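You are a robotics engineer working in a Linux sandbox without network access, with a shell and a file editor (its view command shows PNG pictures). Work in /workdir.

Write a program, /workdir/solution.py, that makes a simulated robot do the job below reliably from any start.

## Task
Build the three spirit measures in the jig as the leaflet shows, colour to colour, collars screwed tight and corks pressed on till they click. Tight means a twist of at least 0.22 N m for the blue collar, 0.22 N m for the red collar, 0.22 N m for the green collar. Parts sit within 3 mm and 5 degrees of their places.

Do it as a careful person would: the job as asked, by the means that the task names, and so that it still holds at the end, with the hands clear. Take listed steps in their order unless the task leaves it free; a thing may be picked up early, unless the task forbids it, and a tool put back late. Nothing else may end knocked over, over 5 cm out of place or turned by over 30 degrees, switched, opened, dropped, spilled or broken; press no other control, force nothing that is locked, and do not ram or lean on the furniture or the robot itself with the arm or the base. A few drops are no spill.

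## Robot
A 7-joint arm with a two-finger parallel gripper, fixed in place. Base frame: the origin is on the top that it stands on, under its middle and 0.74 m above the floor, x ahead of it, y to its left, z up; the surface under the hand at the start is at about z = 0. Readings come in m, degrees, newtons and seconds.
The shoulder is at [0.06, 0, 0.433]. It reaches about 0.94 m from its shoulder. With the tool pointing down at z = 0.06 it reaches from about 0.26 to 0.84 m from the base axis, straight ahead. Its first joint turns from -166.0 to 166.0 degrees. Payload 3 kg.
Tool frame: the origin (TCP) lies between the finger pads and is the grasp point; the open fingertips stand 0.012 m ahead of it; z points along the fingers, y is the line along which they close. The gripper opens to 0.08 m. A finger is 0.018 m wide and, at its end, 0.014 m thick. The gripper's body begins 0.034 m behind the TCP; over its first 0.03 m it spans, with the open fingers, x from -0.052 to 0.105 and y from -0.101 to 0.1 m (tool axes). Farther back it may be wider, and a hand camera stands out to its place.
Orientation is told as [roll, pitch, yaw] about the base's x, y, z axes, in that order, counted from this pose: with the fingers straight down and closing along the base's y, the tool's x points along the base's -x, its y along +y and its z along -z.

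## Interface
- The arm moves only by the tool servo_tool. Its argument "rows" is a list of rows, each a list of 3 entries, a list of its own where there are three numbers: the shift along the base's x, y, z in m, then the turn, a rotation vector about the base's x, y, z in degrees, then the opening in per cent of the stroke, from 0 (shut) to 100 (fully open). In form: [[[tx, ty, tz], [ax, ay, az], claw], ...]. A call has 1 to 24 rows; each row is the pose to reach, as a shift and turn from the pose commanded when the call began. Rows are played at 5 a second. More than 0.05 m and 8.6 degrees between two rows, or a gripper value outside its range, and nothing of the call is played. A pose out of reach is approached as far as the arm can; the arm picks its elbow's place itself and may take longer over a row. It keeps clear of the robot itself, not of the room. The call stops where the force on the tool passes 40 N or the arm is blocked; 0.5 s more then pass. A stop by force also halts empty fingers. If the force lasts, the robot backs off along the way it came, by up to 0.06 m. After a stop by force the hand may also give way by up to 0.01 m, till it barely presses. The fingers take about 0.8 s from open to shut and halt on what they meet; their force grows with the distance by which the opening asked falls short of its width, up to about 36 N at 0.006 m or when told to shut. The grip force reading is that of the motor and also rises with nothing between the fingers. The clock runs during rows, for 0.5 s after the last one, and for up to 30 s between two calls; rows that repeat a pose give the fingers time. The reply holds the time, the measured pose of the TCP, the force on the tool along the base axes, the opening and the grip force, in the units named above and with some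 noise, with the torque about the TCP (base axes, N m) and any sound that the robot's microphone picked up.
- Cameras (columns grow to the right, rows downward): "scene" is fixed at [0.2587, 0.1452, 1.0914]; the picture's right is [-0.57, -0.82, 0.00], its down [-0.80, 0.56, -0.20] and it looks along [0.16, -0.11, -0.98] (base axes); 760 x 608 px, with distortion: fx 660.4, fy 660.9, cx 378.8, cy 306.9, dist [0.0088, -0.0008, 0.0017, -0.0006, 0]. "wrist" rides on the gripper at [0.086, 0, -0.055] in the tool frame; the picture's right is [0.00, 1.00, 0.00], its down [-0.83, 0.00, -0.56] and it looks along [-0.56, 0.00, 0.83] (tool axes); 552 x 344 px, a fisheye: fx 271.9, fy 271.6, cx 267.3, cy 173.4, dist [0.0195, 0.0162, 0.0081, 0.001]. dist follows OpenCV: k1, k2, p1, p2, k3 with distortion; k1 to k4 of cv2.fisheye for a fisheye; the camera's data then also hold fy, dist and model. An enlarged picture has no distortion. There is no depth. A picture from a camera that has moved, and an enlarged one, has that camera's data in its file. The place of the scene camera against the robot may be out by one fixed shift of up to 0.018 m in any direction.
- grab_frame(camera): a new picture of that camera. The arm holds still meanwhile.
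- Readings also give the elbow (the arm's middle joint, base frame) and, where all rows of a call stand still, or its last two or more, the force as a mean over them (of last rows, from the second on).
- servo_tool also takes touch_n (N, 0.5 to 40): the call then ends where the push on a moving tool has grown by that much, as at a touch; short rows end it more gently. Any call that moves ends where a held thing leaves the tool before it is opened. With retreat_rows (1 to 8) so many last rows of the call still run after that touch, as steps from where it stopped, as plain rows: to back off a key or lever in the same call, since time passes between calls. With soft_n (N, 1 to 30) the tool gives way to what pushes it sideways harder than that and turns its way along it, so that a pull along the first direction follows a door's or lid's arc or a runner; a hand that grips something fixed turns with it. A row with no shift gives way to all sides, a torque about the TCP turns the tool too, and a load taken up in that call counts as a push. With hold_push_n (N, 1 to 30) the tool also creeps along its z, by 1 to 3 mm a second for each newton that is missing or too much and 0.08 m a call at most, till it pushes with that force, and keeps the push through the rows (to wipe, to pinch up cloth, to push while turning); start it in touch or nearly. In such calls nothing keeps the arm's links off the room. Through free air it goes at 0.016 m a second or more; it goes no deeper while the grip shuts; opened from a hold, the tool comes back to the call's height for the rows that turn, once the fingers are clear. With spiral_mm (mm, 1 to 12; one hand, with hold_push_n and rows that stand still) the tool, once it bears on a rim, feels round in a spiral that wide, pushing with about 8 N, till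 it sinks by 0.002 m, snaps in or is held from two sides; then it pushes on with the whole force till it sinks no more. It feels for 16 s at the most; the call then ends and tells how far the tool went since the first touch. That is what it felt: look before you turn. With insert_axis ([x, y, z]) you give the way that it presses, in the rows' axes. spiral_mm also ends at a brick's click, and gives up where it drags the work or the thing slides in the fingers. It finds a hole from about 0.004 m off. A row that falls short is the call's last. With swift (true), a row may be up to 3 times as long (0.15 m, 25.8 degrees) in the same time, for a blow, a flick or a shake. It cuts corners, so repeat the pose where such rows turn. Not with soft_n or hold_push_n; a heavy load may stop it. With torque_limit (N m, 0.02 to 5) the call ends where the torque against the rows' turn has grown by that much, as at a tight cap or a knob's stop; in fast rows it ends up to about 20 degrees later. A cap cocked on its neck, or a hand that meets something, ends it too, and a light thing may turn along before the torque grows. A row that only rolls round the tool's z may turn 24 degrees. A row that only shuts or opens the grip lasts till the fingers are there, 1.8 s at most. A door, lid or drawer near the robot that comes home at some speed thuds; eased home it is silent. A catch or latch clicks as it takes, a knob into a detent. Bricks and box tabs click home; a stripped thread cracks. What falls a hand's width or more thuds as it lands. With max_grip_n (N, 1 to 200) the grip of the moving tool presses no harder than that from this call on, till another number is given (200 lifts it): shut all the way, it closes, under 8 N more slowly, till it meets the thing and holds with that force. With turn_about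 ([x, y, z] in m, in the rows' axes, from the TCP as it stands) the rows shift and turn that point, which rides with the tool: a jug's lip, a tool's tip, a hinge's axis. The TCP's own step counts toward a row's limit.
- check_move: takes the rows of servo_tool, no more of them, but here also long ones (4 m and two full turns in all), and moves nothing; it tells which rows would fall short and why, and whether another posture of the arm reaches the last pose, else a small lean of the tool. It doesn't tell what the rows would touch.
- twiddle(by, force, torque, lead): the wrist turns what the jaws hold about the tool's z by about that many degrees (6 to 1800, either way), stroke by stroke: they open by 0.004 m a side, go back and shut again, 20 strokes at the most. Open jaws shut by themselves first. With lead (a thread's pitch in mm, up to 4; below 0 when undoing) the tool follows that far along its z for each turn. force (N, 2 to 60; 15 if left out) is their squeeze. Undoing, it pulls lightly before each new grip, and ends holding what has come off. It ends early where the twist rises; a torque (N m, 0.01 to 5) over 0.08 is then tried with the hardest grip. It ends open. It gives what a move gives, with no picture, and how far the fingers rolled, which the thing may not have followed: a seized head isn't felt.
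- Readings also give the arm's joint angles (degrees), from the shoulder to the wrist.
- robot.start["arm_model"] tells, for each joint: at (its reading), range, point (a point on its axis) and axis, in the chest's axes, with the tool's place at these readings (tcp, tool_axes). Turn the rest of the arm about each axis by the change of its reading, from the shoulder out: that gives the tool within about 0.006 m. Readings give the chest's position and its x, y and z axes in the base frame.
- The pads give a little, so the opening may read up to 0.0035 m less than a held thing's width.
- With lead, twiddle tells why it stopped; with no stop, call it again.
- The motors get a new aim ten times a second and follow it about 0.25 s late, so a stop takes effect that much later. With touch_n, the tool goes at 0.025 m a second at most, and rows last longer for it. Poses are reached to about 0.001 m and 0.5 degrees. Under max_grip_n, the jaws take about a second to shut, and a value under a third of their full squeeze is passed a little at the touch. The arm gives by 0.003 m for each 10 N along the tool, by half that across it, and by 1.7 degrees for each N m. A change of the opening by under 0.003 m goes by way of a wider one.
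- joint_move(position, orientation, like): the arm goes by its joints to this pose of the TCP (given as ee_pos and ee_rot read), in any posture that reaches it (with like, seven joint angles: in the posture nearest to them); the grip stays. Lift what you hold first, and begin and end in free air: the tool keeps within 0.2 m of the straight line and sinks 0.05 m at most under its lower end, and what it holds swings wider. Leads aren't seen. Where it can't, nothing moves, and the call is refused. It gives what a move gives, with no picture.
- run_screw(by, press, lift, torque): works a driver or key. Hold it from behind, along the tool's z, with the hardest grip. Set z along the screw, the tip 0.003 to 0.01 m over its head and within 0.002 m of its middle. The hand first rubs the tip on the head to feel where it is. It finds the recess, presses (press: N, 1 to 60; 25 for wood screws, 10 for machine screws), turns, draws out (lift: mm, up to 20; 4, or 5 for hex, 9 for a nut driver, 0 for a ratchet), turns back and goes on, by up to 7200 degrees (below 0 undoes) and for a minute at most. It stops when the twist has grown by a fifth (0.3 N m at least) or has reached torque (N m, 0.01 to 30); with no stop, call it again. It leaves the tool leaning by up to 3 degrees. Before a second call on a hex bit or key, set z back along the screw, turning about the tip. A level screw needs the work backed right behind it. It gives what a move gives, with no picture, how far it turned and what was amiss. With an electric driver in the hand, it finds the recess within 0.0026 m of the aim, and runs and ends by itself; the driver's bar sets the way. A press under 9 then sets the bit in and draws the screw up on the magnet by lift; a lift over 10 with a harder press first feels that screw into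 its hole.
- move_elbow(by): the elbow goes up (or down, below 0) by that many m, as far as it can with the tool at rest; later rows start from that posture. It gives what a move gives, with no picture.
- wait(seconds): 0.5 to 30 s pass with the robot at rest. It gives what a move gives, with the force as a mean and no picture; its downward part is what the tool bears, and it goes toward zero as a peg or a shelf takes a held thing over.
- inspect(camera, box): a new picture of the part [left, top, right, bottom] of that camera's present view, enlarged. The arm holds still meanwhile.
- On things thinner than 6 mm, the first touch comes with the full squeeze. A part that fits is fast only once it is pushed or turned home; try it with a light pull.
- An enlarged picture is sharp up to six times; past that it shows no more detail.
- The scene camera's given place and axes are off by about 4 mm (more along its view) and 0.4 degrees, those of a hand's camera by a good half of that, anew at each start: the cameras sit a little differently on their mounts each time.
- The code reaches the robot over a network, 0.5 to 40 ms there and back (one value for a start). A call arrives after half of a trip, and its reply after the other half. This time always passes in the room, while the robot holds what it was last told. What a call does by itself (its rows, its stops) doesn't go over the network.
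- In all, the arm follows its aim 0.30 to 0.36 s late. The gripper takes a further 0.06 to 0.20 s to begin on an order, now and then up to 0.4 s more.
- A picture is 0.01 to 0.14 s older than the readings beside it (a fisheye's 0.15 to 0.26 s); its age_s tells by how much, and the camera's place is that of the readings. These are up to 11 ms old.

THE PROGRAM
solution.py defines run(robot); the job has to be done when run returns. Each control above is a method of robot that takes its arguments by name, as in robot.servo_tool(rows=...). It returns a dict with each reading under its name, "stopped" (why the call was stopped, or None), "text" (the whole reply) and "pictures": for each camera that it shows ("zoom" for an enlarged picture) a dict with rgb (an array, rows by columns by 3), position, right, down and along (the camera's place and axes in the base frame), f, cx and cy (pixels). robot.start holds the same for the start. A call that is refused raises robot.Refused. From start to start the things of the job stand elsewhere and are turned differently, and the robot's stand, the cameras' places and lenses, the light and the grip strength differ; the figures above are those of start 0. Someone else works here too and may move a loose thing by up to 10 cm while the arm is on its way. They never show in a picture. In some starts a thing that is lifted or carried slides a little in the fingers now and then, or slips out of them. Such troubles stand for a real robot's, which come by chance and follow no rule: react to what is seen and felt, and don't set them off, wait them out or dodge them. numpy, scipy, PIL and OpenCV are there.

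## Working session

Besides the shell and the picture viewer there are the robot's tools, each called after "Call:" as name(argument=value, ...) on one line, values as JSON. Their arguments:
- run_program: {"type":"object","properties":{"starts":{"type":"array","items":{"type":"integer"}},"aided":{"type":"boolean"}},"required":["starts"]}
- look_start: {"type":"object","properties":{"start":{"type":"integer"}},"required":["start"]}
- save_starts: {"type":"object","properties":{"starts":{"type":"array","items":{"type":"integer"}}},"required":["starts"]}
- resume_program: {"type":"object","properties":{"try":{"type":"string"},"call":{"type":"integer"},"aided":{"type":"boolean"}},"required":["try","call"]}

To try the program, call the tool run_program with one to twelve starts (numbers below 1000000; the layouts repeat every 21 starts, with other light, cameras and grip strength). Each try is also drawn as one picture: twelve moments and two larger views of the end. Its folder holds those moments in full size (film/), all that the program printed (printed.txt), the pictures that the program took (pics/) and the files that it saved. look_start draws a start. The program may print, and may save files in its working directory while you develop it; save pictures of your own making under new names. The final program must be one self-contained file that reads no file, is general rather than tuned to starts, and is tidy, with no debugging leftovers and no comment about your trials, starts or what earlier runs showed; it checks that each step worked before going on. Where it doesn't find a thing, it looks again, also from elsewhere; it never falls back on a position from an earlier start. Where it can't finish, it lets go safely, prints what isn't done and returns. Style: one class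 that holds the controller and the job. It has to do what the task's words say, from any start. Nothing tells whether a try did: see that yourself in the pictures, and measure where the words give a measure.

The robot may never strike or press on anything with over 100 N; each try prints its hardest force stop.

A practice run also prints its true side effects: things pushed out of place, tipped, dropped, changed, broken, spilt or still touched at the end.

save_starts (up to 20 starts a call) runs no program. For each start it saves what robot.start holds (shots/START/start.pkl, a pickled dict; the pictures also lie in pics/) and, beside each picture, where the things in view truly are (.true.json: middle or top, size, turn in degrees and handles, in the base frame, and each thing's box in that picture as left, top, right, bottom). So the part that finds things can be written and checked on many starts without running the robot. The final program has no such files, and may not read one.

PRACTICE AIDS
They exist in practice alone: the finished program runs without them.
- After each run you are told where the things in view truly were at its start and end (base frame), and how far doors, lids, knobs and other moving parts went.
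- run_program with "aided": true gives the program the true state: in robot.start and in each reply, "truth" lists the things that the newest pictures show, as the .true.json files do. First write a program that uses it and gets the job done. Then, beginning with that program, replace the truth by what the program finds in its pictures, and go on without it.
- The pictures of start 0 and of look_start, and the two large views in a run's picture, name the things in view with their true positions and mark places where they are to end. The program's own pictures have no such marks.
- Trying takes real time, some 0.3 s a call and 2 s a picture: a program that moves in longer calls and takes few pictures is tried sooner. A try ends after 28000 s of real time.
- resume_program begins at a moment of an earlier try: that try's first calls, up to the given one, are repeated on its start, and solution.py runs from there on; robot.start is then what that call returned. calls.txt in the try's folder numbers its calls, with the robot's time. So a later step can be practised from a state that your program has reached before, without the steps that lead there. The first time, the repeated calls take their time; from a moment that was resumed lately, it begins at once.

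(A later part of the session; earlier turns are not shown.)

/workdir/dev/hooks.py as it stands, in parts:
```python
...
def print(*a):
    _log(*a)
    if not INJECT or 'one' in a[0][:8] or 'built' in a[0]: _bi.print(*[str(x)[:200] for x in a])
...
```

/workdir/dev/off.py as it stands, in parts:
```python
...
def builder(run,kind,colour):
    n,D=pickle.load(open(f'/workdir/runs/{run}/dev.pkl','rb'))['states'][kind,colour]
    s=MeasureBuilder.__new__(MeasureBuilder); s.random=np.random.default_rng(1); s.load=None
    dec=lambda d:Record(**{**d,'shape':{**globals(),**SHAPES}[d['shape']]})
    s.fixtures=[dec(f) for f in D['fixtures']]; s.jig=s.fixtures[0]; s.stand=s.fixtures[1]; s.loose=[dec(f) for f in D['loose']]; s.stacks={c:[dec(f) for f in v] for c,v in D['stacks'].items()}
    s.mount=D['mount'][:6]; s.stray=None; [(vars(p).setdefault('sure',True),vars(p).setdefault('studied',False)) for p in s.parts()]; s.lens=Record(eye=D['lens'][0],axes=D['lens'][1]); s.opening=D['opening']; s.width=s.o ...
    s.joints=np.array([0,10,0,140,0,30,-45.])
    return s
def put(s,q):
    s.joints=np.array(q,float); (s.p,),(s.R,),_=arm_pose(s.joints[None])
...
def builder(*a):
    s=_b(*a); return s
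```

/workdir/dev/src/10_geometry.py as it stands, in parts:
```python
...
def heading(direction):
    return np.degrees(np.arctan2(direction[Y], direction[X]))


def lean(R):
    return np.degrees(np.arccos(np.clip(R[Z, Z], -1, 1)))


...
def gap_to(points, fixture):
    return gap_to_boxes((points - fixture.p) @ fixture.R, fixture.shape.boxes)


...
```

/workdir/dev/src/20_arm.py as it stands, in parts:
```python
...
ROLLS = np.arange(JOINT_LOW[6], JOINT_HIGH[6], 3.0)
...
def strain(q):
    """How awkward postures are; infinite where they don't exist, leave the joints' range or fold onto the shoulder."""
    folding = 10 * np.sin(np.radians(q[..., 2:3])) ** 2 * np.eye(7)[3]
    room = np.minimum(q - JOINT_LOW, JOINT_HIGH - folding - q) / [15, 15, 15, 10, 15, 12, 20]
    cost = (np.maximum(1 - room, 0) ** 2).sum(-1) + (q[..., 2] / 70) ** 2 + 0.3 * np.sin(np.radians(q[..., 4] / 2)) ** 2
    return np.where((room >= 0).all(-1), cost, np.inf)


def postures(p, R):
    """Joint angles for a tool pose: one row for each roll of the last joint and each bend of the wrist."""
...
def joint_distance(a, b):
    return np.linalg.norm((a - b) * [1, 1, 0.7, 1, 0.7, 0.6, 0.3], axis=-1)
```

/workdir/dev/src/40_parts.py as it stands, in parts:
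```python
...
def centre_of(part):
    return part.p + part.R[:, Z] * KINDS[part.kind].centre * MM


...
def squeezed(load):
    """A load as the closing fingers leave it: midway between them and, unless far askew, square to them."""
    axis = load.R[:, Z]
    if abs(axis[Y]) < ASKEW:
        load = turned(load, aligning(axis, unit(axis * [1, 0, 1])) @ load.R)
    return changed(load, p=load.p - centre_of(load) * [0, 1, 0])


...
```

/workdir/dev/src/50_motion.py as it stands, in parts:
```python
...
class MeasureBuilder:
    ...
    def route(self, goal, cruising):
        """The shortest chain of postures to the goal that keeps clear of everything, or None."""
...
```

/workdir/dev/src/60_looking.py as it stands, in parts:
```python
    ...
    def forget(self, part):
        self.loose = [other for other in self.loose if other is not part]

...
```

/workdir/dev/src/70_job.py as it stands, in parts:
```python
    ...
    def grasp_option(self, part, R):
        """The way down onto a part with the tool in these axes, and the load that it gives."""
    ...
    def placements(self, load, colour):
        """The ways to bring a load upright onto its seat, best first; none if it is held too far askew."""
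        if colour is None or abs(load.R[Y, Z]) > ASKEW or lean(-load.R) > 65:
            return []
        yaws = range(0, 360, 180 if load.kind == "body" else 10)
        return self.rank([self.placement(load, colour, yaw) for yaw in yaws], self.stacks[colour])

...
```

```bash
cd /workdir/dev; cat src/70_job*
```

```text
    # ------------------------------------------------------------ picking up

    def parts_for(self, kind, colour):
        """The loose parts of that kind and colour, handiest first; the table is searched again if none is known."""
        for searched in (False, True):
            parts = [part for part in self.loose if part.sure and part.kind == kind and part.colour in (None, colour)]
            if parts:
                return sorted(parts, key=lambda part: level_distance(part.p, self.jig.p) - part.studied)
            if not searched:
                self.loose = [part for part in self.loose if part.kind != kind or not part.sure]
                self.count_fallen(self.survey(self.random.permutation([0, 15, 30])))
        raise RuntimeError(f"no {kind} was found")

    def grasp_option(self, part, R):
        """The way down onto a part with the tool in these axes, and the load that it gives."""
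        kind, skin = KINDS[part.kind], skin_of(part)
        skew = abs(R[:, Y] @ part.R[:, Z])
        height = kind.grip if skew < ASKEW or part.kind == "body" else kind.centre
        p = part.p + (height * MM + SPACER_RISE * (part.shape is TALL_BODY)) * part.R[:, Z] + 7 * MM * UP
        foot = max(skin[:, Z].min(), 0)
        p[Z] = max(p[Z], foot + (12 * abs(R[Z, Z]) + 9 * abs(R[Z, X]) + 1.5) * MM)
        stems = [skin_of(body)[:, Z].max() for body in self.built() if level_distance(body.p, centre_of(part)) < 0.025]
        rise = max(skin[:, Z].max() + 0.045 - p[Z], 0.06, max(stems, default=0) + 0.02 - foot)
        load = held(part, p, R)
        x, y, z = skin_of(load).T
        opening = min(2 * abs(y[np.hypot(x, z) < 0.025]).max() + 17 * MM, FULL_OPENING)
        return Record(path=[(p + share * rise * UP, R) for share in (1, 0.5, 0.2, 0)], opening=opening, load=load,
                      cost=lean(-R) / 10 + 25 * skew, fits=gap_to_boxes(skin_of(load), hand_boxes(opening)).min() > 2 * MM)

    def grasp_options(self, part, tilt):
        yaws = heading(part.R[:, Z]) + np.arange(0, 360, 6)
        options = (self.grasp_option(part, tool_axes(yaw, tilt)) for yaw in yaws)
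        return (option for option in options if option.fits)

    def grasps(self, part, colour):
        """The ways to take a part, best first; it counts how well the part can then be put in place or set down."""
        standing = abs(part.R[Z, Z]) > 0.99
        ranked = []
        for tilt in GRASP_TILTS:
            onward = None
            for option in self.rank(self.grasp_options(part, tilt), [part])[:None if standing else 5]:
                if onward is None or part.kind == "body" or not standing:
                    ways = self.placements(option.load, colour)
                    onward = ways[0].cost if ways else 25 + uprightings(option.load)[0].cost
                ranked.append(changed(option, cost=option.cost + onward))
            if min((option.cost for option in ranked), default=np.inf) < 4 + abs(tilt) / 10:
                break
        return by_cost(ranked)

    def hemmed_in(self):
        """The small parts that the hand could hardly take once the measures stand in the jig."""
        self.fixtures.append(placed(FINISHED_MEASURES, self.jig.p, self.jig.R))
        parts = [part for part in self.loose if part.sure and part.kind != "body" and not any(
            way.gap > 6 * MM for tilt in GRASP_TILTS for option in self.grasp_options(part, tilt)
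            for way in self.rank([option], self.loose))]
        self.fixtures.pop()
        return parts

    def crowding(self, part):
        """The loose parts that may be in the way of taking this one, nearest first."""
        near = [other for other in self.loose if other is not part and other.sure
                and level_distance(centre_of(other), centre_of(part)) < 0.06 + other.shape.height]
        return sorted(near, key=lambda other: level_distance(other.p, part.p))

    def sight_part(self, part):
        """A standing part as a close picture shows it."""
        view = self.zoom(part.p + UP * min(part.shape.height, 0.1) / 2, 0.04 + part.shape.height / 4)
        others = self.neighbours(part)
        seen = recognise([view], part.p, 0.014, others)
        fit = fit_pose([view], seen, [2 * MM, 2 * MM, 0, 0, 0, 3 * (seen.kind == "body")], 8, others=others)
        if name_of(seen) != name_of(part) or seen.score < 0.35 or fit.support < 0.35:
            raise RuntimeError(f"the {part.kind} is not where it was")
        return fit

    def fetch(self, parts, colour=None):
        """Takes one of the parts for the measure of a colour, or only to move it; tells whether any could be reached."""
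        for part in parts:
            way = self.go_to_best(self.grasps(part, colour))
            if way is not None:
                self.set_opening(way.opening)
                self.pick_up(part, way.path[0][1], colour)
                return True
        return False

    def pick_up(self, part, R, colour):
        self.forget(part)
        self.stray = changed(part, bound_for=colour)
        part = changed(part if part.studied else self.sight_part(part), bound_for=colour)
        (above, _), *_, (p, _) = self.grasp_option(part, R).path
        if np.linalg.norm(above - self.p) > 3 * MM:
            self.move(above, R)
        self.move(p + UP * MM, R, touch_n=10)
        self.settle(p, R, 0.8 * MM)
        self.set_opening(0)
        self.stray, self.load = None, squeezed(held(part, self.p, self.R))
        self.move(above, R)

    # ------------------------------------------------------------ putting in place

    def seat_of(self, kind, colour):
        """The part at its place in the measure of that colour."""
        if kind == "body":
            return make_part(kind, colour, self.on_table(0, SOCKET_Y[colour] * MM, JIG_FLOOR), self.jig.R)
        body = self.stacks[colour][0]
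        height = KINDS[kind].seat * MM + SPACER_RISE * (colour == "red" and kind in ("collar", "cork"))
        return make_part(kind, colour, body.p + height * body.R[:, Z], aligning(UP, body.R[:, Z]) @ self.jig.R)

    def placement(self, load, colour, yaw):
        """The way from above the measure down to the seat, or as far as the stem lets the hand go."""
        kind, seat = KINDS[load.kind], self.seat_of(load.kind, colour)
        R = seat.R @ spin(Z, yaw if load.kind == "body" else yaw - heading(load.R[Y])) @ load.R.T
        seated, axis, rise, fall = seat.p - R @ load.p, seat.R[:, Z], 0.045, 0
        for body in self.stacks[colour][:1]:
            tip = body.p + body.shape.height * axis
            rise = tip[Z] - seat.p[Z] + 0.02
            lifts = np.arange(0, rise, 0.5 * MM)
            stem = np.linspace(tip, tip - 0.07 * axis, 15) - seated - lifts[:, None, None] * axis
            fall = lifts[gap_to_boxes(stem @ R, [*HOUSING, *CAMERA]).min(axis=1) < 3 * MM].max(initial=0)
        return Record(path=[(seated + lift * axis, R) for lift in np.linspace(rise, fall, 4)], seated=seated, yaw=yaw,
                      fall=fall, opening=(kind.width + 12) * MM, cost=fall / (0.006 if kind.entry else 0.03))

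    def placements(self, load, colour):
        """The ways to bring a load upright onto its seat, best first; none if it is held too far askew."""
        if colour is None or abs(load.R[Y, Z]) > ASKEW or lean(-load.R) > 65:
            return []
        yaws = range(0, 360, 180 if load.kind == "body" else 10)
        return self.rank([self.placement(load, colour, yaw) for yaw in yaws], self.stacks[colour])

    def measure_load(self, view):
        """Corrects the load's pose in the fingers, in case it has slid; tells whether it has slid far."""
        view = changed(view, eye=(view.eye - self.p) @ self.R, axes=self.R.T @ view.axes,
                       hand=(ORIGIN, UPRIGHT, self.width))
        before = self.load
        fit = fit_pose([view], before, [2 * MM, 0.5 * MM, 2 * MM, 1, 3, 3 if before.kind == "body" else 0.5], 25)
        if fit.support < 0.5:
            fit = max(fit, search_pose([view], before, 30, (9 * MM, 0, 9 * MM)), key=lambda fit: fit.support)
        if fit.support < 0.35:
            raise RuntimeError(f"the {fit.kind} was not made out in the fingers")
        self.load = fit
        return np.linalg.norm(fit.p - before.p) > 8 * MM or np.linalg.norm(turn_between(before.R, fit.R)) > 5

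    def measure_body(self, view, colour):
        """Corrects the pose of a body, which has some play in its socket."""
        stack = self.stacks[colour]
        others = self.neighbours(stack[0]) + ([self.carried()] if self.load else [])
        fit = fit_pose([view], stack[0], [0.7 * MM, 0.7 * MM, 0, 0.4, 0.4, 1], 8, others=others)
        if fit.support > 0.4:
            stack[0] = fit

    def lower(self, way):
        """Lets the load down, trying a little to each side if it catches on a rim; tells whether it got to its seat."""
        kind = KINDS[self.load.kind]
        (above, R), (low, _) = way.path[0], way.path[-1]
        axis = unit(above - way.seated)
        entry = above - 0.016 * axis if kind.entry is None else way.seated + max((kind.entry + 3) * MM, way.fall) * axis
        overshoot, push = (5 * MM, 18) if self.load.kind == "cork" else (2 * MM * (way.fall == 0), 5)
        for offset in FEELING_OFFSETS[:None if kind.entry else 1]:
            if self.servo(entry + offset, R, touch_n=8):
                break
            self.settle(entry + offset, R, 0.5 * MM)
            if (entry - low)[Z] > MM:
                self.servo(low + offset - overshoot * axis, R, 5 * MM, touch_n=push)
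            if (self.p - low)[Z] < (kind.proud + 3) * MM:
                return True
        return False

    def deliver(self):
        """Carries the load to its measure and lets it down onto its seat, or else sets it down to take it anew."""
        name, colour = self.load.kind, self.load.bound_for
        self.load.tries += 1
        way = self.go_to_best(self.placements(self.load, colour)) if self.load.tries <= 3 else None
        if way is None:
            return self.set_down()
        view = self.zoom(centre_of(self.carried()), 0.075) if name == "body" else self.zoom(self.p - 0.055 * UP, 0.065)
        if self.measure_load(view):
            return self.deliver()
        if name != "body":
            self.measure_body(view, colour)
        way = self.placement(self.load, colour, way.yaw)
        if not self.lower(way):
            self.move(*way.path[0])
            raise RuntimeError(f"the {name} caught on its way down")
        self.let_go()
        self.move(*way.path[0])
        self.note_if_seated(self.glance_at(self.seat_of(name, colour)), colour)

    def set_down(self):
        """Stands the load on a free spot of the table, as nearly upright as the hand allows."""
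        spots = table_grid(np.arange(-0.16, 0.25, 0.04), np.arange(-0.44, 0.45, 0.04)).reshape(-1, 3)
        spots = spots @ self.jig.R.T + self.jig.p
        room = np.min([gap_to(spots, fixture) for fixture in self.fixtures]
                      + [level_distance(spots, centre_of(part)) - part.shape.radius for part in self.parts()], axis=0)
        merit = np.minimum(room, 0.13) - 0.3 * abs(level_distance(spots, SHOULDER) - 0.45)
        options = []
        for pose in uprightings(self.load)[:3]:
            for spot in spots[np.argsort(-merit)[:6]]:
                for yaw in range(0, 360, 30):
                    p, R = spot + pose.height * UP, tool_axes(yaw, pose.tilt)
                    options.append(changed(pose, path=[(p + 0.06 * UP, R), (p, R)], opening=FULL_OPENING))
        way = self.go_to_best(self.rank(options))
        if way is None:
            raise RuntimeError(f"there is no room to set the {self.load.kind} down")
        (above, R), (p, _) = way.path
        self.servo(p, R, touch_n=3)
        self.let_go()
        self.set_opening(self.width + 20 * MM)
        self.move(above, R)

    # ------------------------------------------------------------ checking and fastening

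    def glance_at(self, seat):
        """The part on a seat as a picture from the present pose shows it."""
        view = self.zoom(centre_of(seat), 0.03 + seat.shape.height / 3)
        doubt = [MM, MM, 2 * MM, 2, 2, 3] if seat.kind == "body" else [0.7 * MM, 0.7 * MM, 3 * MM, 4, 4, 0]
        return fit_pose([view], seat, doubt, 16, others=self.neighbours(seat))

    def note_if_seated(self, fit, colour):
        """Takes the stray onto the stack if the fit shows it at its place."""
        seat = self.seat_of(fit.kind, colour)
        if fit.support > 0.5 and sits_on(fit, seat, KINDS[fit.kind].proud * MM):
            self.stacks[colour].append(changed(seat, p=np.r_[fit.p[:Z], seat.p[Z]]) if fit.kind == "body" else seat)
            self.stray = None

    def search_measure(self, seat, colour):
        """Looks from several sides for the stray on its seat or hanging over it."""
        views = self.look_round(centre_of(seat) + 0.015 * UP, 0.2, 0.05 + seat.shape.height / 3, (50, 35))
        guess, spread = changed(seat, p=seat.p + 0.012 * UP), 15 if seat.kind == "body" else 40
        fit = search_pose(views, guess, spread, (5 * MM, 5 * MM, 16 * MM), self.neighbours(seat))
        self.note_if_seated(fit, colour)
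        if self.stray and fit.support > 0.5:
            self.adopt(changed(fit, studied=True))

    def trace(self):
        """Finds the stray: at its measure, near its last place, or anywhere on the table."""
        kind, colour, spot = self.stray.kind, self.stray.bound_for, centre_of(self.stray) * [1, 1, 0]
        if colour and level_distance(spot, self.seat_of(kind, colour).p) < 0.05:
            self.search_measure(self.seat_of(kind, colour), colour)
        if kind in self.missing_kinds():
            self.count_fallen(self.look_round(spot, 0.42, 0.2, (15, 0, 30)))
        if kind in self.missing_kinds():
            self.count_fallen(self.survey(self.random.permutation([0, 15, 30])))
        if kind in self.missing_kinds():
            raise RuntimeError(f"the {kind} was not found again")
        self.stray = None

    def poses_over(self, p, opening):
        return [Record(path=[(p + 0.05 * UP, tool_axes(yaw)), (p - 3 * MM * UP, tool_axes(yaw))], opening=opening,
                       cost=0, yaw=yaw) for yaw in range(0, 360, 10)]

    def tighten(self, colour):
        """Screws the collar down, with the longest strokes that there is room for, until the twist has twice risen."""
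        stack = self.stacks[colour]
        p, opening = stack[-1].p + 15 * MM * UP, (KINDS["collar"].width + 12) * MM
        free = {pose.yaw: pose for pose in self.rank(self.poses_over(p, opening), stack) if pose.gap > 6 * MM}
        options = []
        for pose in free.values():
            stroke = next((angle for angle in range(0, 140, 10) if (pose.yaw - angle - 10) % 360 not in free), 140)
            stroke = min(stroke, int(JOINT_HIGH[6] - pose.joints[6]))
            if stroke >= 30:
                options.append(changed(pose, cost=pose.cost + 200 / stroke, stroke=stroke))
        way = self.go_to_best(by_cost(options))
        if way is None:
            raise RuntimeError("there is no room to turn the collar")
        (above, R), tight = way.path[0], 0
        self.set_opening(opening)
        for _ in range(2200 // way.stroke):
            self.move(p, R)
            self.settle(p, R, 0.8 * MM)
            self.note(self.robot.twiddle(by=way.stroke, force=20, torque=COLLAR_TORQUE, lead=THREAD_PITCH))
            self.opening = self.width
            tight = tight + 1 if "rose to the torque" in self.reply["text"] else 0
            if tight == 2:
                return self.move(above)
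        raise RuntimeError("the collar did not get tight")

    def press_cork(self, colour):
        """Presses the cork home with the tips of the shut fingers."""
        stack = self.stacks[colour]
        p = stack[-1].p + (stack[-1].shape.height + 12 * MM) * UP
        way = self.go_to_best(self.rank(self.poses_over(p, 0), stack))
        if way is None:
            raise RuntimeError("there is no room to press the cork")
        above, R = way.path[0]
        self.set_opening(0)
        self.move(p + 0.012 * UP, R)
        self.settle(p + 0.012 * UP, R, 0.8 * MM)
        self.servo(p - 8 * MM * UP, R, 4 * MM, touch_n=25)
        self.move(above, R)
        self.set_opening(0.05)

    def fasten(self, colour):
        """Tightens a collar, presses a cork that hasn't clicked yet, and looks whether they are then home."""
        part = self.stacks[colour][-1]
        if part.kind == "collar":
            self.tighten(colour)
        elif part.kind == "cork" and not self.clicked:
            self.press_cork(colour)
        else:
            return
        if not (part.kind == "cork" and self.clicked or sits_on(self.glance_at(part), part)):
            raise RuntimeError(f"the {part.kind} is not home")

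    # ------------------------------------------------------------ the job

    def carry_on(self):
        if self.load:
            self.deliver()
        if self.stray:
            self.trace()

    def make_room(self):
        """Moves a part that the measures would hem in; tells whether there is none left to move."""
        if not (self.load or self.stray or self.fetch(self.hemmed_in())):
            return True
        self.carry_on()
        return False

    def advance(self, kind, colour):
        """Takes a part on from wherever it is now; tells whether it is then in place and fast."""
        def in_place():
            return any(part.kind == kind for part in self.stacks[colour])

        if not (self.load or self.stray or in_place()):
            parts = self.parts_for(kind, colour)
            if not (self.fetch(parts, colour) or self.fetch(self.crowding(parts[0]))):
                raise RuntimeError(f"there is no way to the {kind}")
        self.carry_on()
        if in_place():
            self.fasten(colour)
        return in_place()

    def back_off(self):
        if self.load is None:
            self.set_opening(self.width + 10 * MM)
        if self.p[Z] < SAFE_HEIGHT:
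            self.servo(np.r_[self.p[:Z], SAFE_HEIGHT])

    def persist(self, task, step):
        """Repeats a step until it tells that it is done, backing off after each setback."""
        troubled = False
        for _ in range(ATTEMPTS):
            try:
                if troubled:
                    self.back_off()
                troubled = False
                if step():
                    return True
            except (RuntimeError, self.robot.Refused) as setback:
                print(f"{task}: {setback}")
                troubled = True
        return False

    def clear_hand(self):
        """Leaves the hand empty and away from the work."""
        self.back_off()
        if self.load:
            self.set_down()
        self.stray = None
        return True

    def add_part(self, kind, colour):
        if kind == "body":
            self.persist("making room", self.make_room)
        self.clicked = False
        return self.persist(f"{colour} {kind}", lambda: self.advance(kind, colour))

    def run(self):
        """Follows the leaflet; a measure that can't be taken further is left, and the others go on."""
        going = set(COLOURS) if self.persist("taking stock", self.take_stock) else set()
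        undone = []
        for kind, colours in LEAFLET_STEPS:
            for colour in colours:
                if colour in going and not self.add_part(kind, colour):
                    going = going - {colour} if self.persist("letting go", self.clear_hand) else set()
                if colour not in going:
                    undone.append(f"{colour} {kind}")
        self.persist("letting go", self.clear_hand)
        print("Not done: " + ", ".join(undone) if undone else "The three measures are built.")


def run(robot):
    MeasureBuilder(robot).run()
```

```bash
cd /workdir/dev; cat hooks.py build.py off.py ed.py lg.sh mo.py
```

```text
# ======================= DEV HOOKS =======================
np.set_printoptions(suppress=True)
import pickle as _pk, time as _time, builtins as _bi, traceback as _tb, sys as _sys, os as _os
_LOG=open('log.txt','w'); _S=Record(n=0,k=0,t=0,t0=_time.time(),fits=[],cands=[],truth=[],turned=0,b=None,q=None)
def _log(*a): _bi.print(f'[{_S.n} {_S.t:.0f}]',*a,file=_LOG,flush=True)
def print(*a):
    _log(*a)
    if not INJECT or 'one' in a[0][:8] or 'built' in a[0]: _bi.print(*[str(x)[:200] for x in a])
class _Spy:
    def __init__(s,r): s.r=r; s.start=r.start; s.Refused=r.Refused
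    def __getattr__(s,n):
        f=getattr(s.r,n)
        def g(**k):
            try: rep=f(**k)
            except s.r.Refused as e: _log('REFUSED',n,e,_S.q,np.round(k.get('like',0))); raise
            _S.n+=1; _S.t=rep.get('t',_S.t); _S.q=rep.get('joint angles')
            if n=='joint_move' and abs(np.array(rep['joint angles'])-k['like']).max()>12: _log('like',np.round(k['like']),rep['joint angles'])
            if rep.get('stopped') or rep.get('heard'): _log(n,'STOP',str(rep.get('stopped')).replace('the force on the tool changed by as much as was asked','touch')[:70].split(';')[0],rep.get('heard'),rep.get('ee_pos'),rep.get('contact_force'),rep.get('gripper_width'))
            if rep.get('truth'): _S.truth=rep['truth'] if isinstance(rep['truth'],list) else rep['truth'].get('things',[])
            if n=='twiddle':
                _S.turned+=k['by']
                if 'rose' in rep['text']: _log('  twiddle',[l for l in rep['text'].split('\n') if 'rose' in l][0][:200],rep.get('ee_pos'))
            if 'short' in rep.get('text',''): _log(n,'SHORT',[l for l in rep['text'].split('\n') if 'short' in l],rep.get('joint angles'))
            return rep
        return g
_mv=make_view
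def make_view(picture,hand=None):
    v=_mv(picture,hand); v.call=_S.n; return v
_fp=fit_pose
def _keep(views,thing,f,others,who,spacing):
    _S.k+=1; kind=getattr(thing,'kind','jig'); m=getattr(f,'mount',np.zeros(6))
    _log(f'    fit{_S.k:03d}',who,kind,'p',np.round(f.p*1e3,1),'d',np.round((f.p-thing.p)*1e3,1),'rot',np.round(turn_between(thing.R,f.R),1),'sup %.2f'%f.support,*( ['mount',np.round(m*[1e3,1e3,1e3,1,1,1],2)] if m.any() else []))
    ims=[]
    for v in views:
        _,uv,_n=edges_in_view(remounted(v,m),f,max(spacing,1.5*MM),others); im=v.rgb.astype(np.uint8).copy()
        for u in uv: cv2.circle(im,tuple(np.round(u).astype(int)),0,(255,255,0),-1)
        ims.append(im[:552,:552])
    try: cv2.imwrite(f'fit{_S.k:03d}.jpg',np.hstack(ims)[:,:,::-1],[cv2.IMWRITE_JPEG_QUALITY,92])
    except Exception: pass
    _S.fits.append(dict(k=_S.k,who=who,views=[_slim(v) for v in views],init=_st(thing),fit=_st(f),others=[_st(o) for o in others if hasattr(o,'kind')],truth=_S.truth))
def fit_pose(views,thing,doubt,reach=10,spacing=1.2*MM,others=()):
    f=_fp(views,thing,doubt,reach,spacing,others); who=_sys._getframe(1).f_code.co_name
    if who not in('search_pose','<listcomp>'): _keep(views,thing,f,others,who,spacing)
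    return f
_rec=recognise
def recognise(views,spot,radius,others,*a):
    r=_rec(views,spot,radius,others,*a)
    if _sys._getframe(1).f_code.co_name=='sight_part': _log('    recognise',r.kind,r.colour,'%.2f'%r.score,np.round((r.p-spot)*1e3,1))
    return r
_slim=lambda v:{k:x for k,x in vars(v).items() if k not in('rgb','smooth','grain')}
_st=lambda t:{k:x for k,x in vars(t).items() if k in('kind','colour','p','R','support','mount','score','sure','studied')}
_desc=lambda p:f"{p.kind} {p.colour or ''} {np.round(centre_of(p)*1e3).astype(int).tolist()} lean {lean(p.R):.0f}"
_sp=search_pose
def search_pose(views,part,spread,reach,others=()):
    t=_time.process_time(); f=_sp(views,part,spread,reach,others); who=_sys._getframe(1).f_code.co_name
    _keep(views,part,f,others,who,1.5*MM); _log('    search_pose',who,len(views),_desc(f),'sup %.2f'%f.support,'%.0fs'%(_time.process_time()-t)); _truth(f); return f
def _truth(f):
    for T in _S.truth:
        if np.linalg.norm(np.array(T['centre'])-centre_of(f))<0.04: _log('      truth',T['name'],T['centre'],'yaw',T.get('yaw'),'tilt',T.get('tilt'))
_ca=MeasureBuilder.candidates
def _c(s,views,fallen):
    t=_time.process_time(); before=_state(s); r=_ca(s,views,fallen); _S.cands.append(dict(views=[_slim(v) for v in views],fallen=fallen,state=before,truth=_S.truth))
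    _log('    candidates',len(views),s.missing_kinds(),len(r),[_desc(p)+' %.2f'%p.score for p in r[:4 if fallen else 0]],'lowest',[round(float(p.score),2) for p in r[16:22]],'unsure',[_desc(p) for p in s.loose if not p.sure],'%.0fs'%(_time.process_time()-t)); return r
MeasureBuilder.candidates=_c
_ts=MeasureBuilder.take_stock
def _t(s):
    r=_ts(s); _S.seed=int(abs(s.loose[0].p[0])*1e3); _log('loose',len(s.loose),[(p.kind,p.colour,np.round(p.p[:2]*1e3).astype(int).tolist(),round(float(p.score),2)) for p in s.loose]); return r
MeasureBuilder.take_stock=_t
_lg=MeasureBuilder.let_go
def _l(s):
    _log('  let go',_desc(s.carried()),'force',s.reply['contact_force'],'w',s.width); _lg(s)
MeasureBuilder.let_go=_l
_tw=MeasureBuilder.tighten
def _w(s,c):
    n=_S.turned; r=_tw(s,c); _log('  turned',_S.turned-n); return r
MeasureBuilder.tighten=_w
_gb=MeasureBuilder.go_to_best
def _g(s,ranked):
    w=_gb(s,ranked); who=_sys._getframe(1).f_code.co_name
    if w is None: _log('    no way',who,len(ranked))
    elif who!='look_at': _log('    way',who,len(ranked),'cost %.1f gap %.0f'%(w.cost,w.gap*1e3),'tilt %.0f'%lean(-w.path[0][1]),'fall %.0f'%(getattr(w,'fall',0)*1e3),np.round(w.joints).astype(int))
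    return w
MeasureBuilder.go_to_best=_g
_bo=MeasureBuilder.back_off
def _b(s):
    for cam in('wrist',): cv2.imwrite(f'setback{_S.n}_{cam}.jpg',s.robot.grab_frame(camera=cam)['pictures'][cam]['rgb'][:,:,::-1])
    _log('    at',np.round(s.p,3),s.width); _bo(s)
MeasureBuilder.back_off=_b
def _state(s):
    def enc(t):
        d={k:x for k,x in vars(t).items() if k not in('shape','view','second')}; d['shape']=next(n for n,x in {**globals(),**SHAPES}.items() if x is t.shape); return d
    return dict(fixtures=[enc(f) for f in s.fixtures],loose=[enc(f) for f in s.loose],stacks={c:[enc(f) for f in v] for c,v in s.stacks.items()},load=s.load and enc(s.load),stray=s.stray and enc(s.stray),mount=s.mount,lens=(s.lens.eye,s.lens.axes),opening=s.opening)
def _restore(s,D):
    dec=lambda d:Record(**{**d,'shape':{**globals(),**SHAPES}[d['shape']]})
    s.fixtures=[dec(f) for f in D['fixtures']]; s.jig=s.fixtures[0]; s.stand=s.fixtures[1]; s.loose=[dec(f) for f in D['loose']]; s.stacks={c:[dec(f) for f in v] for c,v in D['stacks'].items()}
    s.load=D.get('load') and dec(D['load']); s.stray=D.get('stray') and dec(D['stray'])
    s.mount=D['mount'][:6]; [(vars(p).setdefault('sure',True),vars(p).setdefault('studied',False)) for p in s.parts()]; s.lens=changed(s.lens,eye=D['lens'][0],axes=D['lens'][1]); s.opening=D['opening']
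_ap=MeasureBuilder.add_part; _STATES={}
def _a(s,kind,colour):
    if RESUME and _S.skip:
        if (kind,colour)!=(RESUME[1][0],RESUME[1][1].split(':')[0]): return True
        _S.skip=False
    _STATES[kind,colour]=(_S.n,_state(s)); _log('=====',colour,kind,'call',_S.n)
    _S.tries=0; _S.drop=None
    if INJECT.get('seed') and not _S.nodrop:
        g=np.random.default_rng([INJECT['seed'],_S.seed,list(KINDS).index(kind),COLOURS.index(colour)])
        if g.uniform()<INJECT.get(kind,INJECT['p']): _S.drop=g.uniform(*INJECT.get('u',(-0.1,1.25)))
    _S.nodrop=False; t=_S.t; u=_S.drop; r=_ap(s,kind,colour)
    if u is not None or _S.tries>1 or not r: _log('RESULT',colour,kind,'drop',u and round(u,2),'ok' if r else 'FAILED','attempts',_S.tries,'%.0fs'%(_S.t-t))
    _dump()
    if (kind,colour)==INJECT.get('last'): raise SystemError('end of experiment')
    return r
_ad=MeasureBuilder.advance
def _adv(s,kind,colour):
    _S.tries+=1; _STATES[kind,f'{colour}:{_S.tries}']=(_S.n,_state(s)); _log('  -- attempt',_S.tries,'call',_S.n); return _ad(s,kind,colour)
MeasureBuilder.advance=_adv
def _drop(s):
    _S.drop=None; _log('  DROP',_desc(s.carried())); s.robot.servo_tool(rows=[[[0,0,0],[0,0,0],min(100,(s.width+0.007)/0.0008)]]*4); s.set_opening(0)
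    _log('  did not drop',s.width)
_fo=MeasureBuilder.follow
def _f(s,chain):
    if s.load is not None and _S.drop is not None and _S.drop<1.12:
        L=np.r_[0,np.cumsum(joint_distance(chain[1:],chain[:-1]))]; x=np.clip(_S.drop,0,1)*L[-1]
        q=np.array([np.interp(x,L,chain[:,j]) for j in range(7)])
        if x>0: _fo(s,np.vstack([chain[L<x],q]))
        _drop(s); return False
    return _fo(s,chain)
MeasureBuilder.follow=_f
_lo=MeasureBuilder.lower
def _lw(s,way):
    if _S.drop is not None:
        (a,R),(b,_)=way.path[0],way.path[-1]; s.move(a+(b-a)*(_S.drop-1.12)/0.13*0.5,R); _drop(s)
    return _lo(s,way)
MeasureBuilder.lower=_lw
def _dump(): _pk.dump(dict(fits=_S.fits,states=_STATES,cands=_S.cands),open('dev.pkl','wb'))
MeasureBuilder.add_part=_a
RESUME=None; INJECT={}; _S.drop=None; _S.seed=0
#RESUME#
_S.skip=True; _S.nodrop=bool(RESUME) and ':' in RESUME[1][1]
if RESUME:
    _S.n=RESUME[0]; MeasureBuilder.take_stock=lambda s:_restore(s,_pk.loads(RESUME[2]))
def run(robot):
    try:
        b=MeasureBuilder(_Spy(robot))
        (EXPERIMENT(b) if 'EXPERIMENT' in globals() else b.run())
    except Exception as e:
        _log(_tb.format_exc()); _bi.print('EXC',_S.n,repr(e),_tb.extract_tb(e.__traceback__)[-1][1:3])
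    finally:
        _dump(); _bi.print('real %.0f s cpu %.0f'%(_time.time()-_S.t0,_time.process_time()))
import sys,glob,pickle
src=''.join(open(f).read() for f in sorted(glob.glob('/workdir/dev/src/*.py')))
a=sys.argv[1:]; inj=[x for x in a if '=' in x]; a=[x for x in a if '=' not in x]
if a[:1]!=['clean']:
    h=open('/workdir/dev/hooks.py').read(); r=''
    if len(a)>=3:
        n,st=pickle.load(open(f'/workdir/runs/{a[0]}/dev.pkl','rb'))['states'][a[1],a[2]]
        r=f'RESUME=({n},({a[1]!r},{a[2]!r}),{pickle.dumps(st)!r})'; print('resume',a[0],'call',n)
    if inj: r+='\nINJECT=dict('+','.join(inj)+')'
    src+=h.replace('#RESUME#',r)
    if len(a) in(1,4): src+=open(a[-1]).read()
open('/workdir/solution.py','w').write(src); compile(src,'s','exec')
from data import *
np.set_printoptions(precision=3,suppress=True,linewidth=200)
def builder(run,kind,colour):
    n,D=pickle.load(open(f'/workdir/runs/{run}/dev.pkl','rb'))['states'][kind,colour]
    s=MeasureBuilder.__new__(MeasureBuilder); s.random=np.random.default_rng(1); s.load=None
    dec=lambda d:Record(**{**d,'shape':{**globals(),**SHAPES}[d['shape']]})
    s.fixtures=[dec(f) for f in D['fixtures']]; s.jig=s.fixtures[0]; s.stand=s.fixtures[1]; s.loose=[dec(f) for f in D['loose']]; s.stacks={c:[dec(f) for f in v] for c,v in D['stacks'].items()}
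    s.mount=D['mount'][:6]; s.stray=None; [(vars(p).setdefault('sure',True),vars(p).setdefault('studied',False)) for p in s.parts()]; s.lens=Record(eye=D['lens'][0],axes=D['lens'][1]); s.opening=D['opening']; s.width=s.opening
    s.joints=np.array([0,10,0,140,0,30,-45.])
    return s
def put(s,q):
    s.joints=np.array(q,float); (s.p,),(s.R,),_=arm_pose(s.joints[None])
_b=builder
def builder(*a):
    s=_b(*a); return s
def sub(p,*pairs):
    p='/workdir/dev/'+p; s=open(p).read()
    for a,b in pairs:
        assert s.count(a)==1,(p,a,s.count(a))
        s=s.replace(a,b)
    open(p,'w').write(s)
def between(p,a,b,new):
    p='/workdir/dev/'+p; s=open(p).read(); i=s.index(a); j=s.index(b,i+1); open(p,'w').write(s[:i]+new+s[j:])
#!/bin/bash
# lg.sh run "colour kind"
awk -v a="===== $2" 'index($0,a){f=1;print;next} f&&/=====/{exit} f' /workdir/runs/$1/log.txt | grep -v "\] like\|REFUSED\| at \[\|search_pose\|recognise " | sed -e 's/servo_tool STOP stopped in row/STOP/; s/fall 0 //; s/  */ /g; s/\[ /[/g' | cut -c1-${3:-150}
import sys,cv2,numpy as np
run=sys.argv[1]; ims=[cv2.imread(f'/workdir/runs/{run}/'+(f'fit{int(k):03d}.jpg' if k.isdigit() else k)) for k in sys.argv[2:]]
rows=[[]]
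for im in ims:
    im=cv2.resize(im,None,fx=440/im.shape[0],fy=440/im.shape[0],interpolation=cv2.INTER_AREA)
    if sum(a.shape[1] for a in rows[-1])+im.shape[1]>1800: rows.append([])
    rows[-1].append(im)
rows=[np.hstack(r) for r in rows]; w=max(r.shape[1] for r in rows)
cv2.imwrite('/tmp/a.png',np.vstack([np.pad(r,((0,0),(0,w-r.shape[1]),(0,0))) for r in rows]))
```

```bash
cd /workdir/dev; ./lg.sh 025_start4 "red collar" 170 | head -60; ls ../runs/025_start4 | grep -v fit | head -50; cat data.py
```

```text
[763 2027] ===== red collar call 763
[763 2027] -- attempt 1 call 763
[767 2038] way fetch 60 cost 3.4 gap 16 tilt 0 [2 40 -7 123 14 17 7]
[770 2040] fit067 sight_part collar p [597.3 -63.7 0. ] d [-0.1 0.2 0. ] rot [0. 0. 0.] sup 0.74
[779 2064] DROP collar red [260, 119, 224] lean 2
[780 2065] servo_tool STOP None thud [0.2599, 0.1188, 0.2299] [0.7, -0.4, 0.1] 0.0491
[781 2067] red collar: the collar is not in the fingers
[784 2069] -- attempt 2 call 784
[792 2082] no way look_at 0
[792 2082] fit068 search_measure collar p [257.9 116.1 131.8] d [0.1 -0.5 -14.2] rot [9. 31.3 -0.5] sup 0.25
[792 2082] truth spacer ring [0.258, 0.117, 0.123] yaw -99.0 tilt 0
[802 2111] candidates 3 ['collar'] 31 ['collar green [288, 9, 30] lean 90 0.36', 'collar red [233, 63, 30] lean 90 0.33', 'collar blue [158, 137, 30] lean 90 0.32', 'coll
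[815 2165] fit069 study collar p [284.6 5.9 21.9] d [-7.9 -7.9 -8. ] rot [8.9 -8.9 -1.9] sup 0.24
[828 2209] no way look_at 0
[828 2209] fit070 study collar p [238.7 68. 30.7] d [0.6 0. 0.8] rot [1.2 -1.2 0.2] sup 0.43
[828 2209] no way look_at 0
[828 2209] no way look_at 0
[834 2234] no way look_at 0
[842 2246] fit071 study collar p [157.7 125.6 27.9] d [-5.5 -16.2 -2. ] rot [92.7 -91.9 1.3] sup 0.20
[855 2286] fit072 study collar p [308.9 -5.8 18.7] d [2.4 -5.5 -11.2] rot [-12.6 12.2 4.4] sup 0.27
[883 2345] candidates 8 ['collar'] 46 ['collar red [301, 491, 7] lean 180 0.79', 'collar blue [604, 187, 22] lean 90 0.41', 'collar blue [349, 383, 22] lean 90 0.40', 'co
[883 2345] no way look_at 0
[893 2391] fit073 study collar p [301. 489. 15.5] d [-0.4 -2.3 1.5] rot [-4.4 -4.6 0.1] sup 0.70
[893 2391] truth red collar [0.302, 0.489, 0.009] yaw -87.0 tilt 174
[893 2391] -- attempt 3 call 893
[893 2391] no way fetch 0
[893 2391] red collar: there is no way to the collar
[896 2414] -- attempt 4 call 896
[896 2414] no way fetch 0
[896 2414] red collar: there is no way to the collar
[899 2427] -- attempt 5 call 899
[899 2427] no way fetch 0
[899 2427] red collar: there is no way to the collar
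[901 2438] -- attempt 6 call 901
[901 2438] no way fetch 0
[901 2438] red collar: there is no way to the collar
[903 2449] -- attempt 7 call 903
[903 2449] no way fetch 0
[903 2449] red collar: there is no way to the collar
[905 2460] -- attempt 8 call 905
[905 2460] no way fetch 0
[905 2460] red collar: there is no way to the collar
[907 2470] -- attempt 9 call 907
[907 2470] no way fetch 0
[907 2470] red collar: there is no way to the collar
[909 2481] -- attempt 10 call 909
[909 2481] no way fetch 0
[909 2481] red collar: there is no way to the collar
[909 2481] RESULT red collar drop 0.88 FAILED attempts 10 454s
calls.txt
dev.pkl
film
film.png
log.txt
pics
printed.txt
setback1058_wrist.jpg
setback1157_wrist.jpg
setback118_wrist.jpg
setback180_wrist.jpg
setback337_wrist.jpg
setback413_wrist.jpg
setback496_wrist.jpg
setback588_wrist.jpg
setback781_wrist.jpg
setback83_wrist.jpg
setback893_wrist.jpg
setback896_wrist.jpg
setback899_wrist.jpg
setback901_wrist.jpg
setback903_wrist.jpg
setback905_wrist.jpg
setback907_wrist.jpg
setback909_wrist.jpg
setback927_wrist.jpg
setback991_wrist.jpg
solution.py
import sys,glob,pickle,os,time,json
src=''.join(open(f).read() for f in sorted(glob.glob('/workdir/dev/src/*.py')))
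exec(compile(src,'all','exec'))
from util import save,tile
def fat(d):
    if d is None: return None
    v=make_view(dict(rgb=d['rgb'],position=d['eye'],right=d['axes'][:,0],down=d['axes'][:,1],along=d['axes'][:,2],f=d['focal'][0],fy=d['focal'][1],cx=d['centre'][0],cy=d['centre'][1],model=d['model'],dist=d['dist']),d['hand']); return v
def load(i):
    D=pickle.load(open(f'/workdir/runs/015_start{i}/survey.pkl','rb'))
    for k in('first','cal','sur'): D[k]=[fat(d) for d in D[k]]
    for k in('leaf','hand','scene'): D[k]=fat(D[k])
    return D
def draw(view,thing,spacing=1.2*MM,im=None,others=(),col=(255,255,0)):
    _,uv,n=edges_in_view(view,thing,spacing,others)
    if im is None: im=view.rgb.astype(np.uint8).copy()
    for u in uv: cv2.circle(im,tuple(np.round(u).astype(int)),0,col,-1)
    return im
CAM_EYE=np.array([.086,0,-.055]); a_=np.radians(34.1); CAM_AXES=np.array([[0,1,0],[-np.cos(a_),0,-np.sin(a_)],[-np.sin(a_),0,np.cos(a_)]]).T
def retool(v):
    p,R,_=v.hand; return changed(v,eye=p+R@CAM_EYE,axes=R@CAM_AXES)
```

View /workdir/start0/pics/000_scene.png

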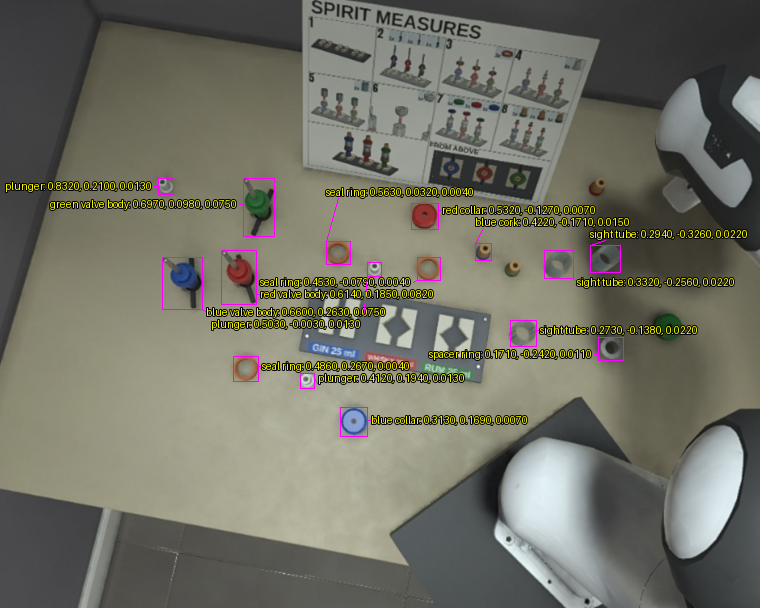

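```bash
cd /workdir/dev; python mo.py 025_start4 73 setback893_wrist.jpg; python - <<'E'
from off import *
s=builder('025_start4','collar','red:3')
for f in s.fixtures: print(f.p, heading(f.R[:,0]), f.R[:,0])
for p in s.loose: print(p.kind,p.colour,p.p,lean(p.R),p.sure, [round(float(gap_to(centre_of(p),f))*1e3) for f in s.fixtures])
c=[p for p in s.loose if p.studied][0]
print((centre_of(c)-s.jig.p)@s.jig.R, (centre_of(c)-s.fixtures[3].p)@s.fixtures[3].R)
E
```

```text
[0.258 0.117 0.   ] 45.26093676214467 [0.704 0.71  0.   ]
[0. 0. 0.] 0.0 [1. 0. 0.]
[0.261 0.121 0.   ] 45.11970718859918 [0.706 0.709 0.   ]
[0.442 0.308 0.   ] 48.869707188599186 [0.314 0.359 0.879]
collar green [ 0.527 -0.148  0.   ] 0.0 True [226, 386, 252, 325]
cork red [0.687 0.008 0.   ] 0.0 True [288, 542, 249, 182]
cork blue [0.641 0.074 0.   ] 0.0 True [242, 497, 235, 103]
cork green [0.458 0.086 0.   ] 0.0 True [71, 315, 356, 157]
collar red [0.301 0.489 0.015] 173.6595114662528 True [258, 320, 181, 12]
[0.295 0.231 0.009] [ 0.028  0.224 -0.034]
```

View /tmp/a.png

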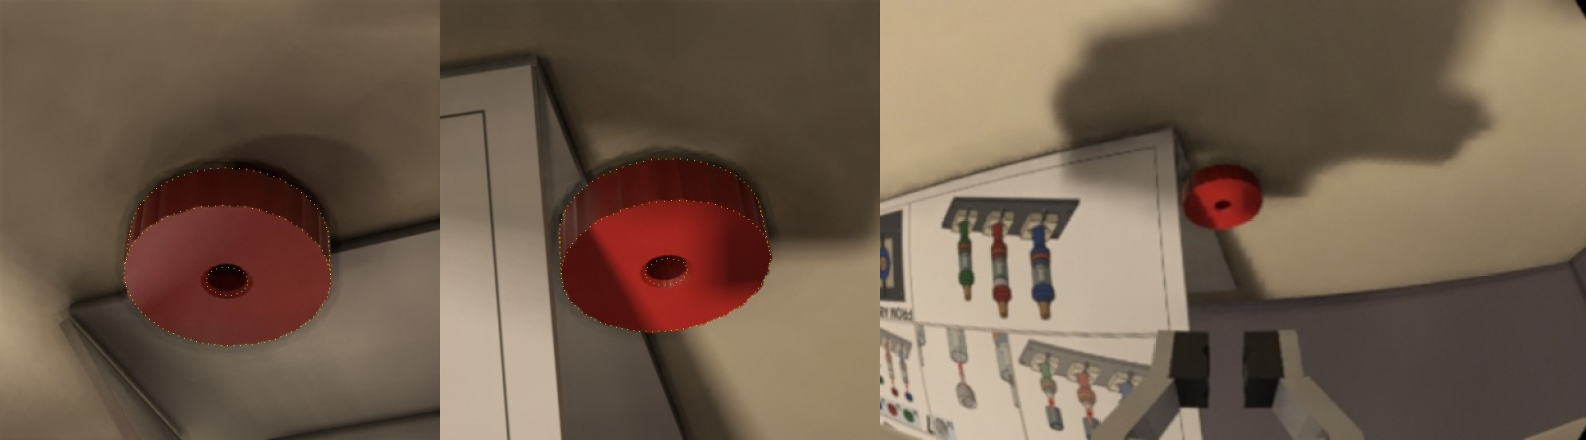

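```bash
cd /workdir/dev; ./lg.sh 025_start6 "red body" 170 | tail -60 | cut -c1-170; cat ../runs/02[0-5]*/log.txt | grep "fit[0-9]* measure_load" | awk '{k=$5; s=$NF; a[k]=a[k]" "s} END{for(k in a) print k, a[k]}' | python3 -c "
import sys,numpy as np
for l in sys.stdin:
    w=l.split(); v=np.array(w[1:],float); print(w[0],len(v),np.percentile(v,[0,5,10,25,50,90]).round(2))"
```

```text
[129 317] fit009 sight_part body p [447.9 473.5 0. ] d [0.6 0.3 0. ] rot [0. 0. 0.4] sup 0.81
[135 328] red body: the body is not in the fingers
[138 330] -- attempt 2 call 138
[147 344] candidates 3 ['body'] 6 ['body red [445, 473, 45] lean 0 0.80', 'body blue [306, 351, 53] lean 0 0.10', 'body blue [321, 320, 35] lean 108 0.07', 'body red [331
[162 396] fit010 study body p [445.5 472.8 0.9] d [0.3 -0.1 0.9] rot [-0. -0.1 -1. ] sup 0.84
[162 396] truth red valve body [0.445, 0.473, 0.082] yaw 73.0 tilt 0
[162 396] -- attempt 3 call 162
[164 421] way fetch 60 cost 2.2 gap 87 tilt 0 [53 28 -2 114 2 37 10]
[172 448] DROP body red [444, 332, 148] lean 26
[173 450] servo_tool STOP None thud [0.4168, 0.3019, 0.2335] [0.6, -0.1, 0.7] 0.0141
[174 451] red body: the body is not in the fingers
[176 452] -- attempt 4 call 176
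[186 468] candidates 3 ['body'] 14 ['body red [450, 183, 20] lean 84 0.61', 'body red [449, 183, 20] lean 84 0.53', 'body blue [256, 299, 43] lean 108 0.26', 'body red [2
[196 514] fit011 study body p [449.8 227.4 14.8] d [-0.3 0. -0.1] rot [2.5 -170.5 16.8] sup 0.75
[196 514] truth red valve body [0.452, 0.146, 0.023] yaw 158.0 tilt 84
[196 514] -- attempt 5 call 196
[197 546] way fetch 45 cost 40.4 gap 3 tilt 12 [40 29 -23 150 -19 3 -71]
[202 554] no way deliver 0
[207 568] way set_down 126 cost 1.2 gap 43 tilt 95 [56 56 9 94 64 103 31]
[208 571] let go body red [100, 560, 55] lean 18 force [-0.1, 1.1, 0.1] w 0.0068
[222 591] candidates 3 ['body'] 4 ['body red [112, 561, 45] lean 0 0.80', 'body blue [310, 429, 21] lean 96 0.11', 'body red [71, 443, 35] lean 108 -0.01', 'body blue [20
[236 646] fit012 study body p [110. 560.6 1.1] d [-1.7 -0.1 1.1] rot [0.2 -0.1 1.7] sup 0.84
[236 646] truth red valve body [0.11, 0.561, 0.082] yaw 12.0 tilt 0
[236 646] -- attempt 6 call 236
[238 679] way fetch 58 cost 2.1 gap 107 tilt 0 [87 22 -2 125 2 33 34]
[248 720] way deliver 2 cost 2.1 gap 55 tilt 0 [83 17 -46 147 -150 -25 -119]
[250 722] fit013 measure_load body p [2.4 0. 141. ] d [3.2 0. 0.9] rot [-0. 2.3 1.2] sup 0.43
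[250 722] fit014 measure_load body p [-14.2 0.2 146. ] d [-13.4 0.2 5.9] rot [30.9 -2.5 -168.2] sup 0.42
[251 728] STOP 1: touch None [0.2649, 0.2007, 0.1954] [0.1, -0.7, -1.2] 0.0065
[252 729] red body: the body caught on its way down
[254 730] -- attempt 7 call 254
[255 732] way deliver 2 cost 1.5 gap 51 tilt 2 [92 19 -54 147 -149 -25 -119]
[257 733] fit015 measure_load body p [4.6 -0. 141.3] d [2.2 -0.1 0.3] rot [-0.1 2.2 -1.4] sup 0.33
[257 733] fit016 measure_load body p [6.8 -0.9 150. ] d [4.4 -0.9 9. ] rot [2.5 1.6 -167.1] sup 0.53
[258 739] way deliver 2 cost 1.3 gap 64 tilt 4 [71 13 -41 148 -149 -25 -140]
[260 740] fit017 measure_load body p [9.2 -1.2 150.8] d [2.4 -0.3 0.8] rot [-1.2 2.6 -2.7] sup 0.48
[260 740] fit018 measure_load body p [7. -1.3 156.8] d [0.2 -0.4 6.8] rot [11.5 6.4 -177.7] sup 0.50
[264 778] way set_down 216 cost 0.8 gap 107 tilt 5 [85 21 1 125 -10 34 -86]
[265 781] STOP 2: touch None [0.1055, 0.5599, 0.1748] [-0.1, -0.4, -0.4] 0.0065
[265 781] let go body red [124, 559, 64] lean 2 force [-0.1, -0.4, -0.4] w 0.0065
[278 798] candidates 3 ['body'] 4 ['body red [121, 562, 45] lean 0 0.77', 'body red [123, 564, 45] lean 0 0.63', 'body red [99, 437, 35] lean 108 0.01', 'body blue [171, 
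[290 844] fit019 study body p [118.8 561.6 1.1] d [-1.9 -0.5 1.1] rot [0.1 0. 1.6] sup 0.86
[290 844] truth red valve body [0.119, 0.561, 0.082] yaw 136.0 tilt 0
[290 844] -- attempt 8 call 290
[292 877] way fetch 58 cost 2.5 gap 124 tilt 0 [80 23 4 124 -3 33 -149]
[298 887] no way deliver 2
[299 918] way set_down 216 cost 0.0 gap 122 tilt 0 [80 24 5 125 -4 32 -152]
[300 921] STOP 4: touch None [0.1051, 0.5587, 0.1409] [-1.1, 0.4, -0.1] 0.007
[300 921] let go body red [105, 559, 46] lean 1 force [-1.1, 0.4, -0.1] w 0.007
[313 940] candidates 3 ['body'] 6 ['body red [106, 560, 45] lean 0 0.77', 'body red [111, 564, 45] lean 0 0.47', 'body green [16, 306, 20] lean 84 0.27', 'body red [99, 4
[327 989] fit020 study body p [105.4 558.9 0.9] d [-1. -1. 0.9] rot [0. 0. 1.6] sup 0.86
[327 989] truth red valve body [0.105, 0.559, 0.082] yaw 139.0 tilt 0
[327 989] -- attempt 9 call 327
[329 1018] way fetch 59 cost 2.5 gap 133 tilt 0 [74 22 11 125 -8 33 -146]
[333 1026] red body: the body is not in the fingers
[336 1028] -- attempt 10 call 336
[345 1043] candidates 3 ['body'] 6 ['body red [94, 547, 45] lean 0 0.78', 'body blue [217, 313, 43] lean 108 0.30', 'body red [106, 552, 35] lean 108 0.25', 'body blue [2
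[357 1092] fit021 study body p [94. 546. 0.8] d [-0.4 -0.6 0.8] rot [0. 0. 0.8] sup 0.85
[357 1092] truth red valve body [0.094, 0.546, 0.082] yaw 123.0 tilt 0
[357 1092] RESULT red body drop 0.67 FAILED attempts 10 790s
spacer 8 [0.62 0.68 0.74 0.81 0.84 0.91]
body 49 [0.33 0.45 0.52 0.76 0.8  0.88]
cork 21 [0.51 0.78 0.93 0.94 0.97 0.98]
tube 29 [0.53 0.53 0.55 0.58 0.61 0.65]
plunger 31 [0.78 0.83 0.84 0.86 0.88 0.92]
seal 40 [0.77 0.78 0.8  0.83 0.92 0.96]
collar 23 [0.74 0.76 0.76 0.78 0.82 0.84]
```

```bash
cd /workdir/dev; cat > t17.py <<'E'
from off import *
s=builder('025_start6','body','red:8')
part=[p for p in s.loose if p.studied][0]
put(s,[80,23,4,124,-3,33,-149])
s.forget(part)
o=s.grasp_option(part,s.R); s.load=squeezed(o.load); s.width=0.007
print(s.p,o.path[0][0])
ways=s.placements(s.load,'red')
for w in ways:
    print(w.cost,w.gap,w.joints.round())
    q=np.stack([postures(p,R) for p,R in w.path]); c=strain(q).max(0)+np.nan_to_num(joint_distance(q[0],s.joints))/150
    for half in (slice(0,len(ROLLS)),slice(len(ROLLS),None)):
        i=c[half].argmin(); print('   ',c[half][i],q[0][half][i].round())
    for cr in (True,False):
        t=time.time(); r=[s.route(w.joints,cr) for _ in range(4)]; print(cr,[None if x is None else len(x) for x in r],time.time()-t)
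E
python t17.py; grep -n "REFUSED" ../runs/025_start6/log.txt | sed -n 1,400p | awk -F'[][ ]+' '$2>=296 && $2<=299' | cut -c1-250
```

```text
[0.118 0.563 0.208] [0.13  0.264 0.076]
```

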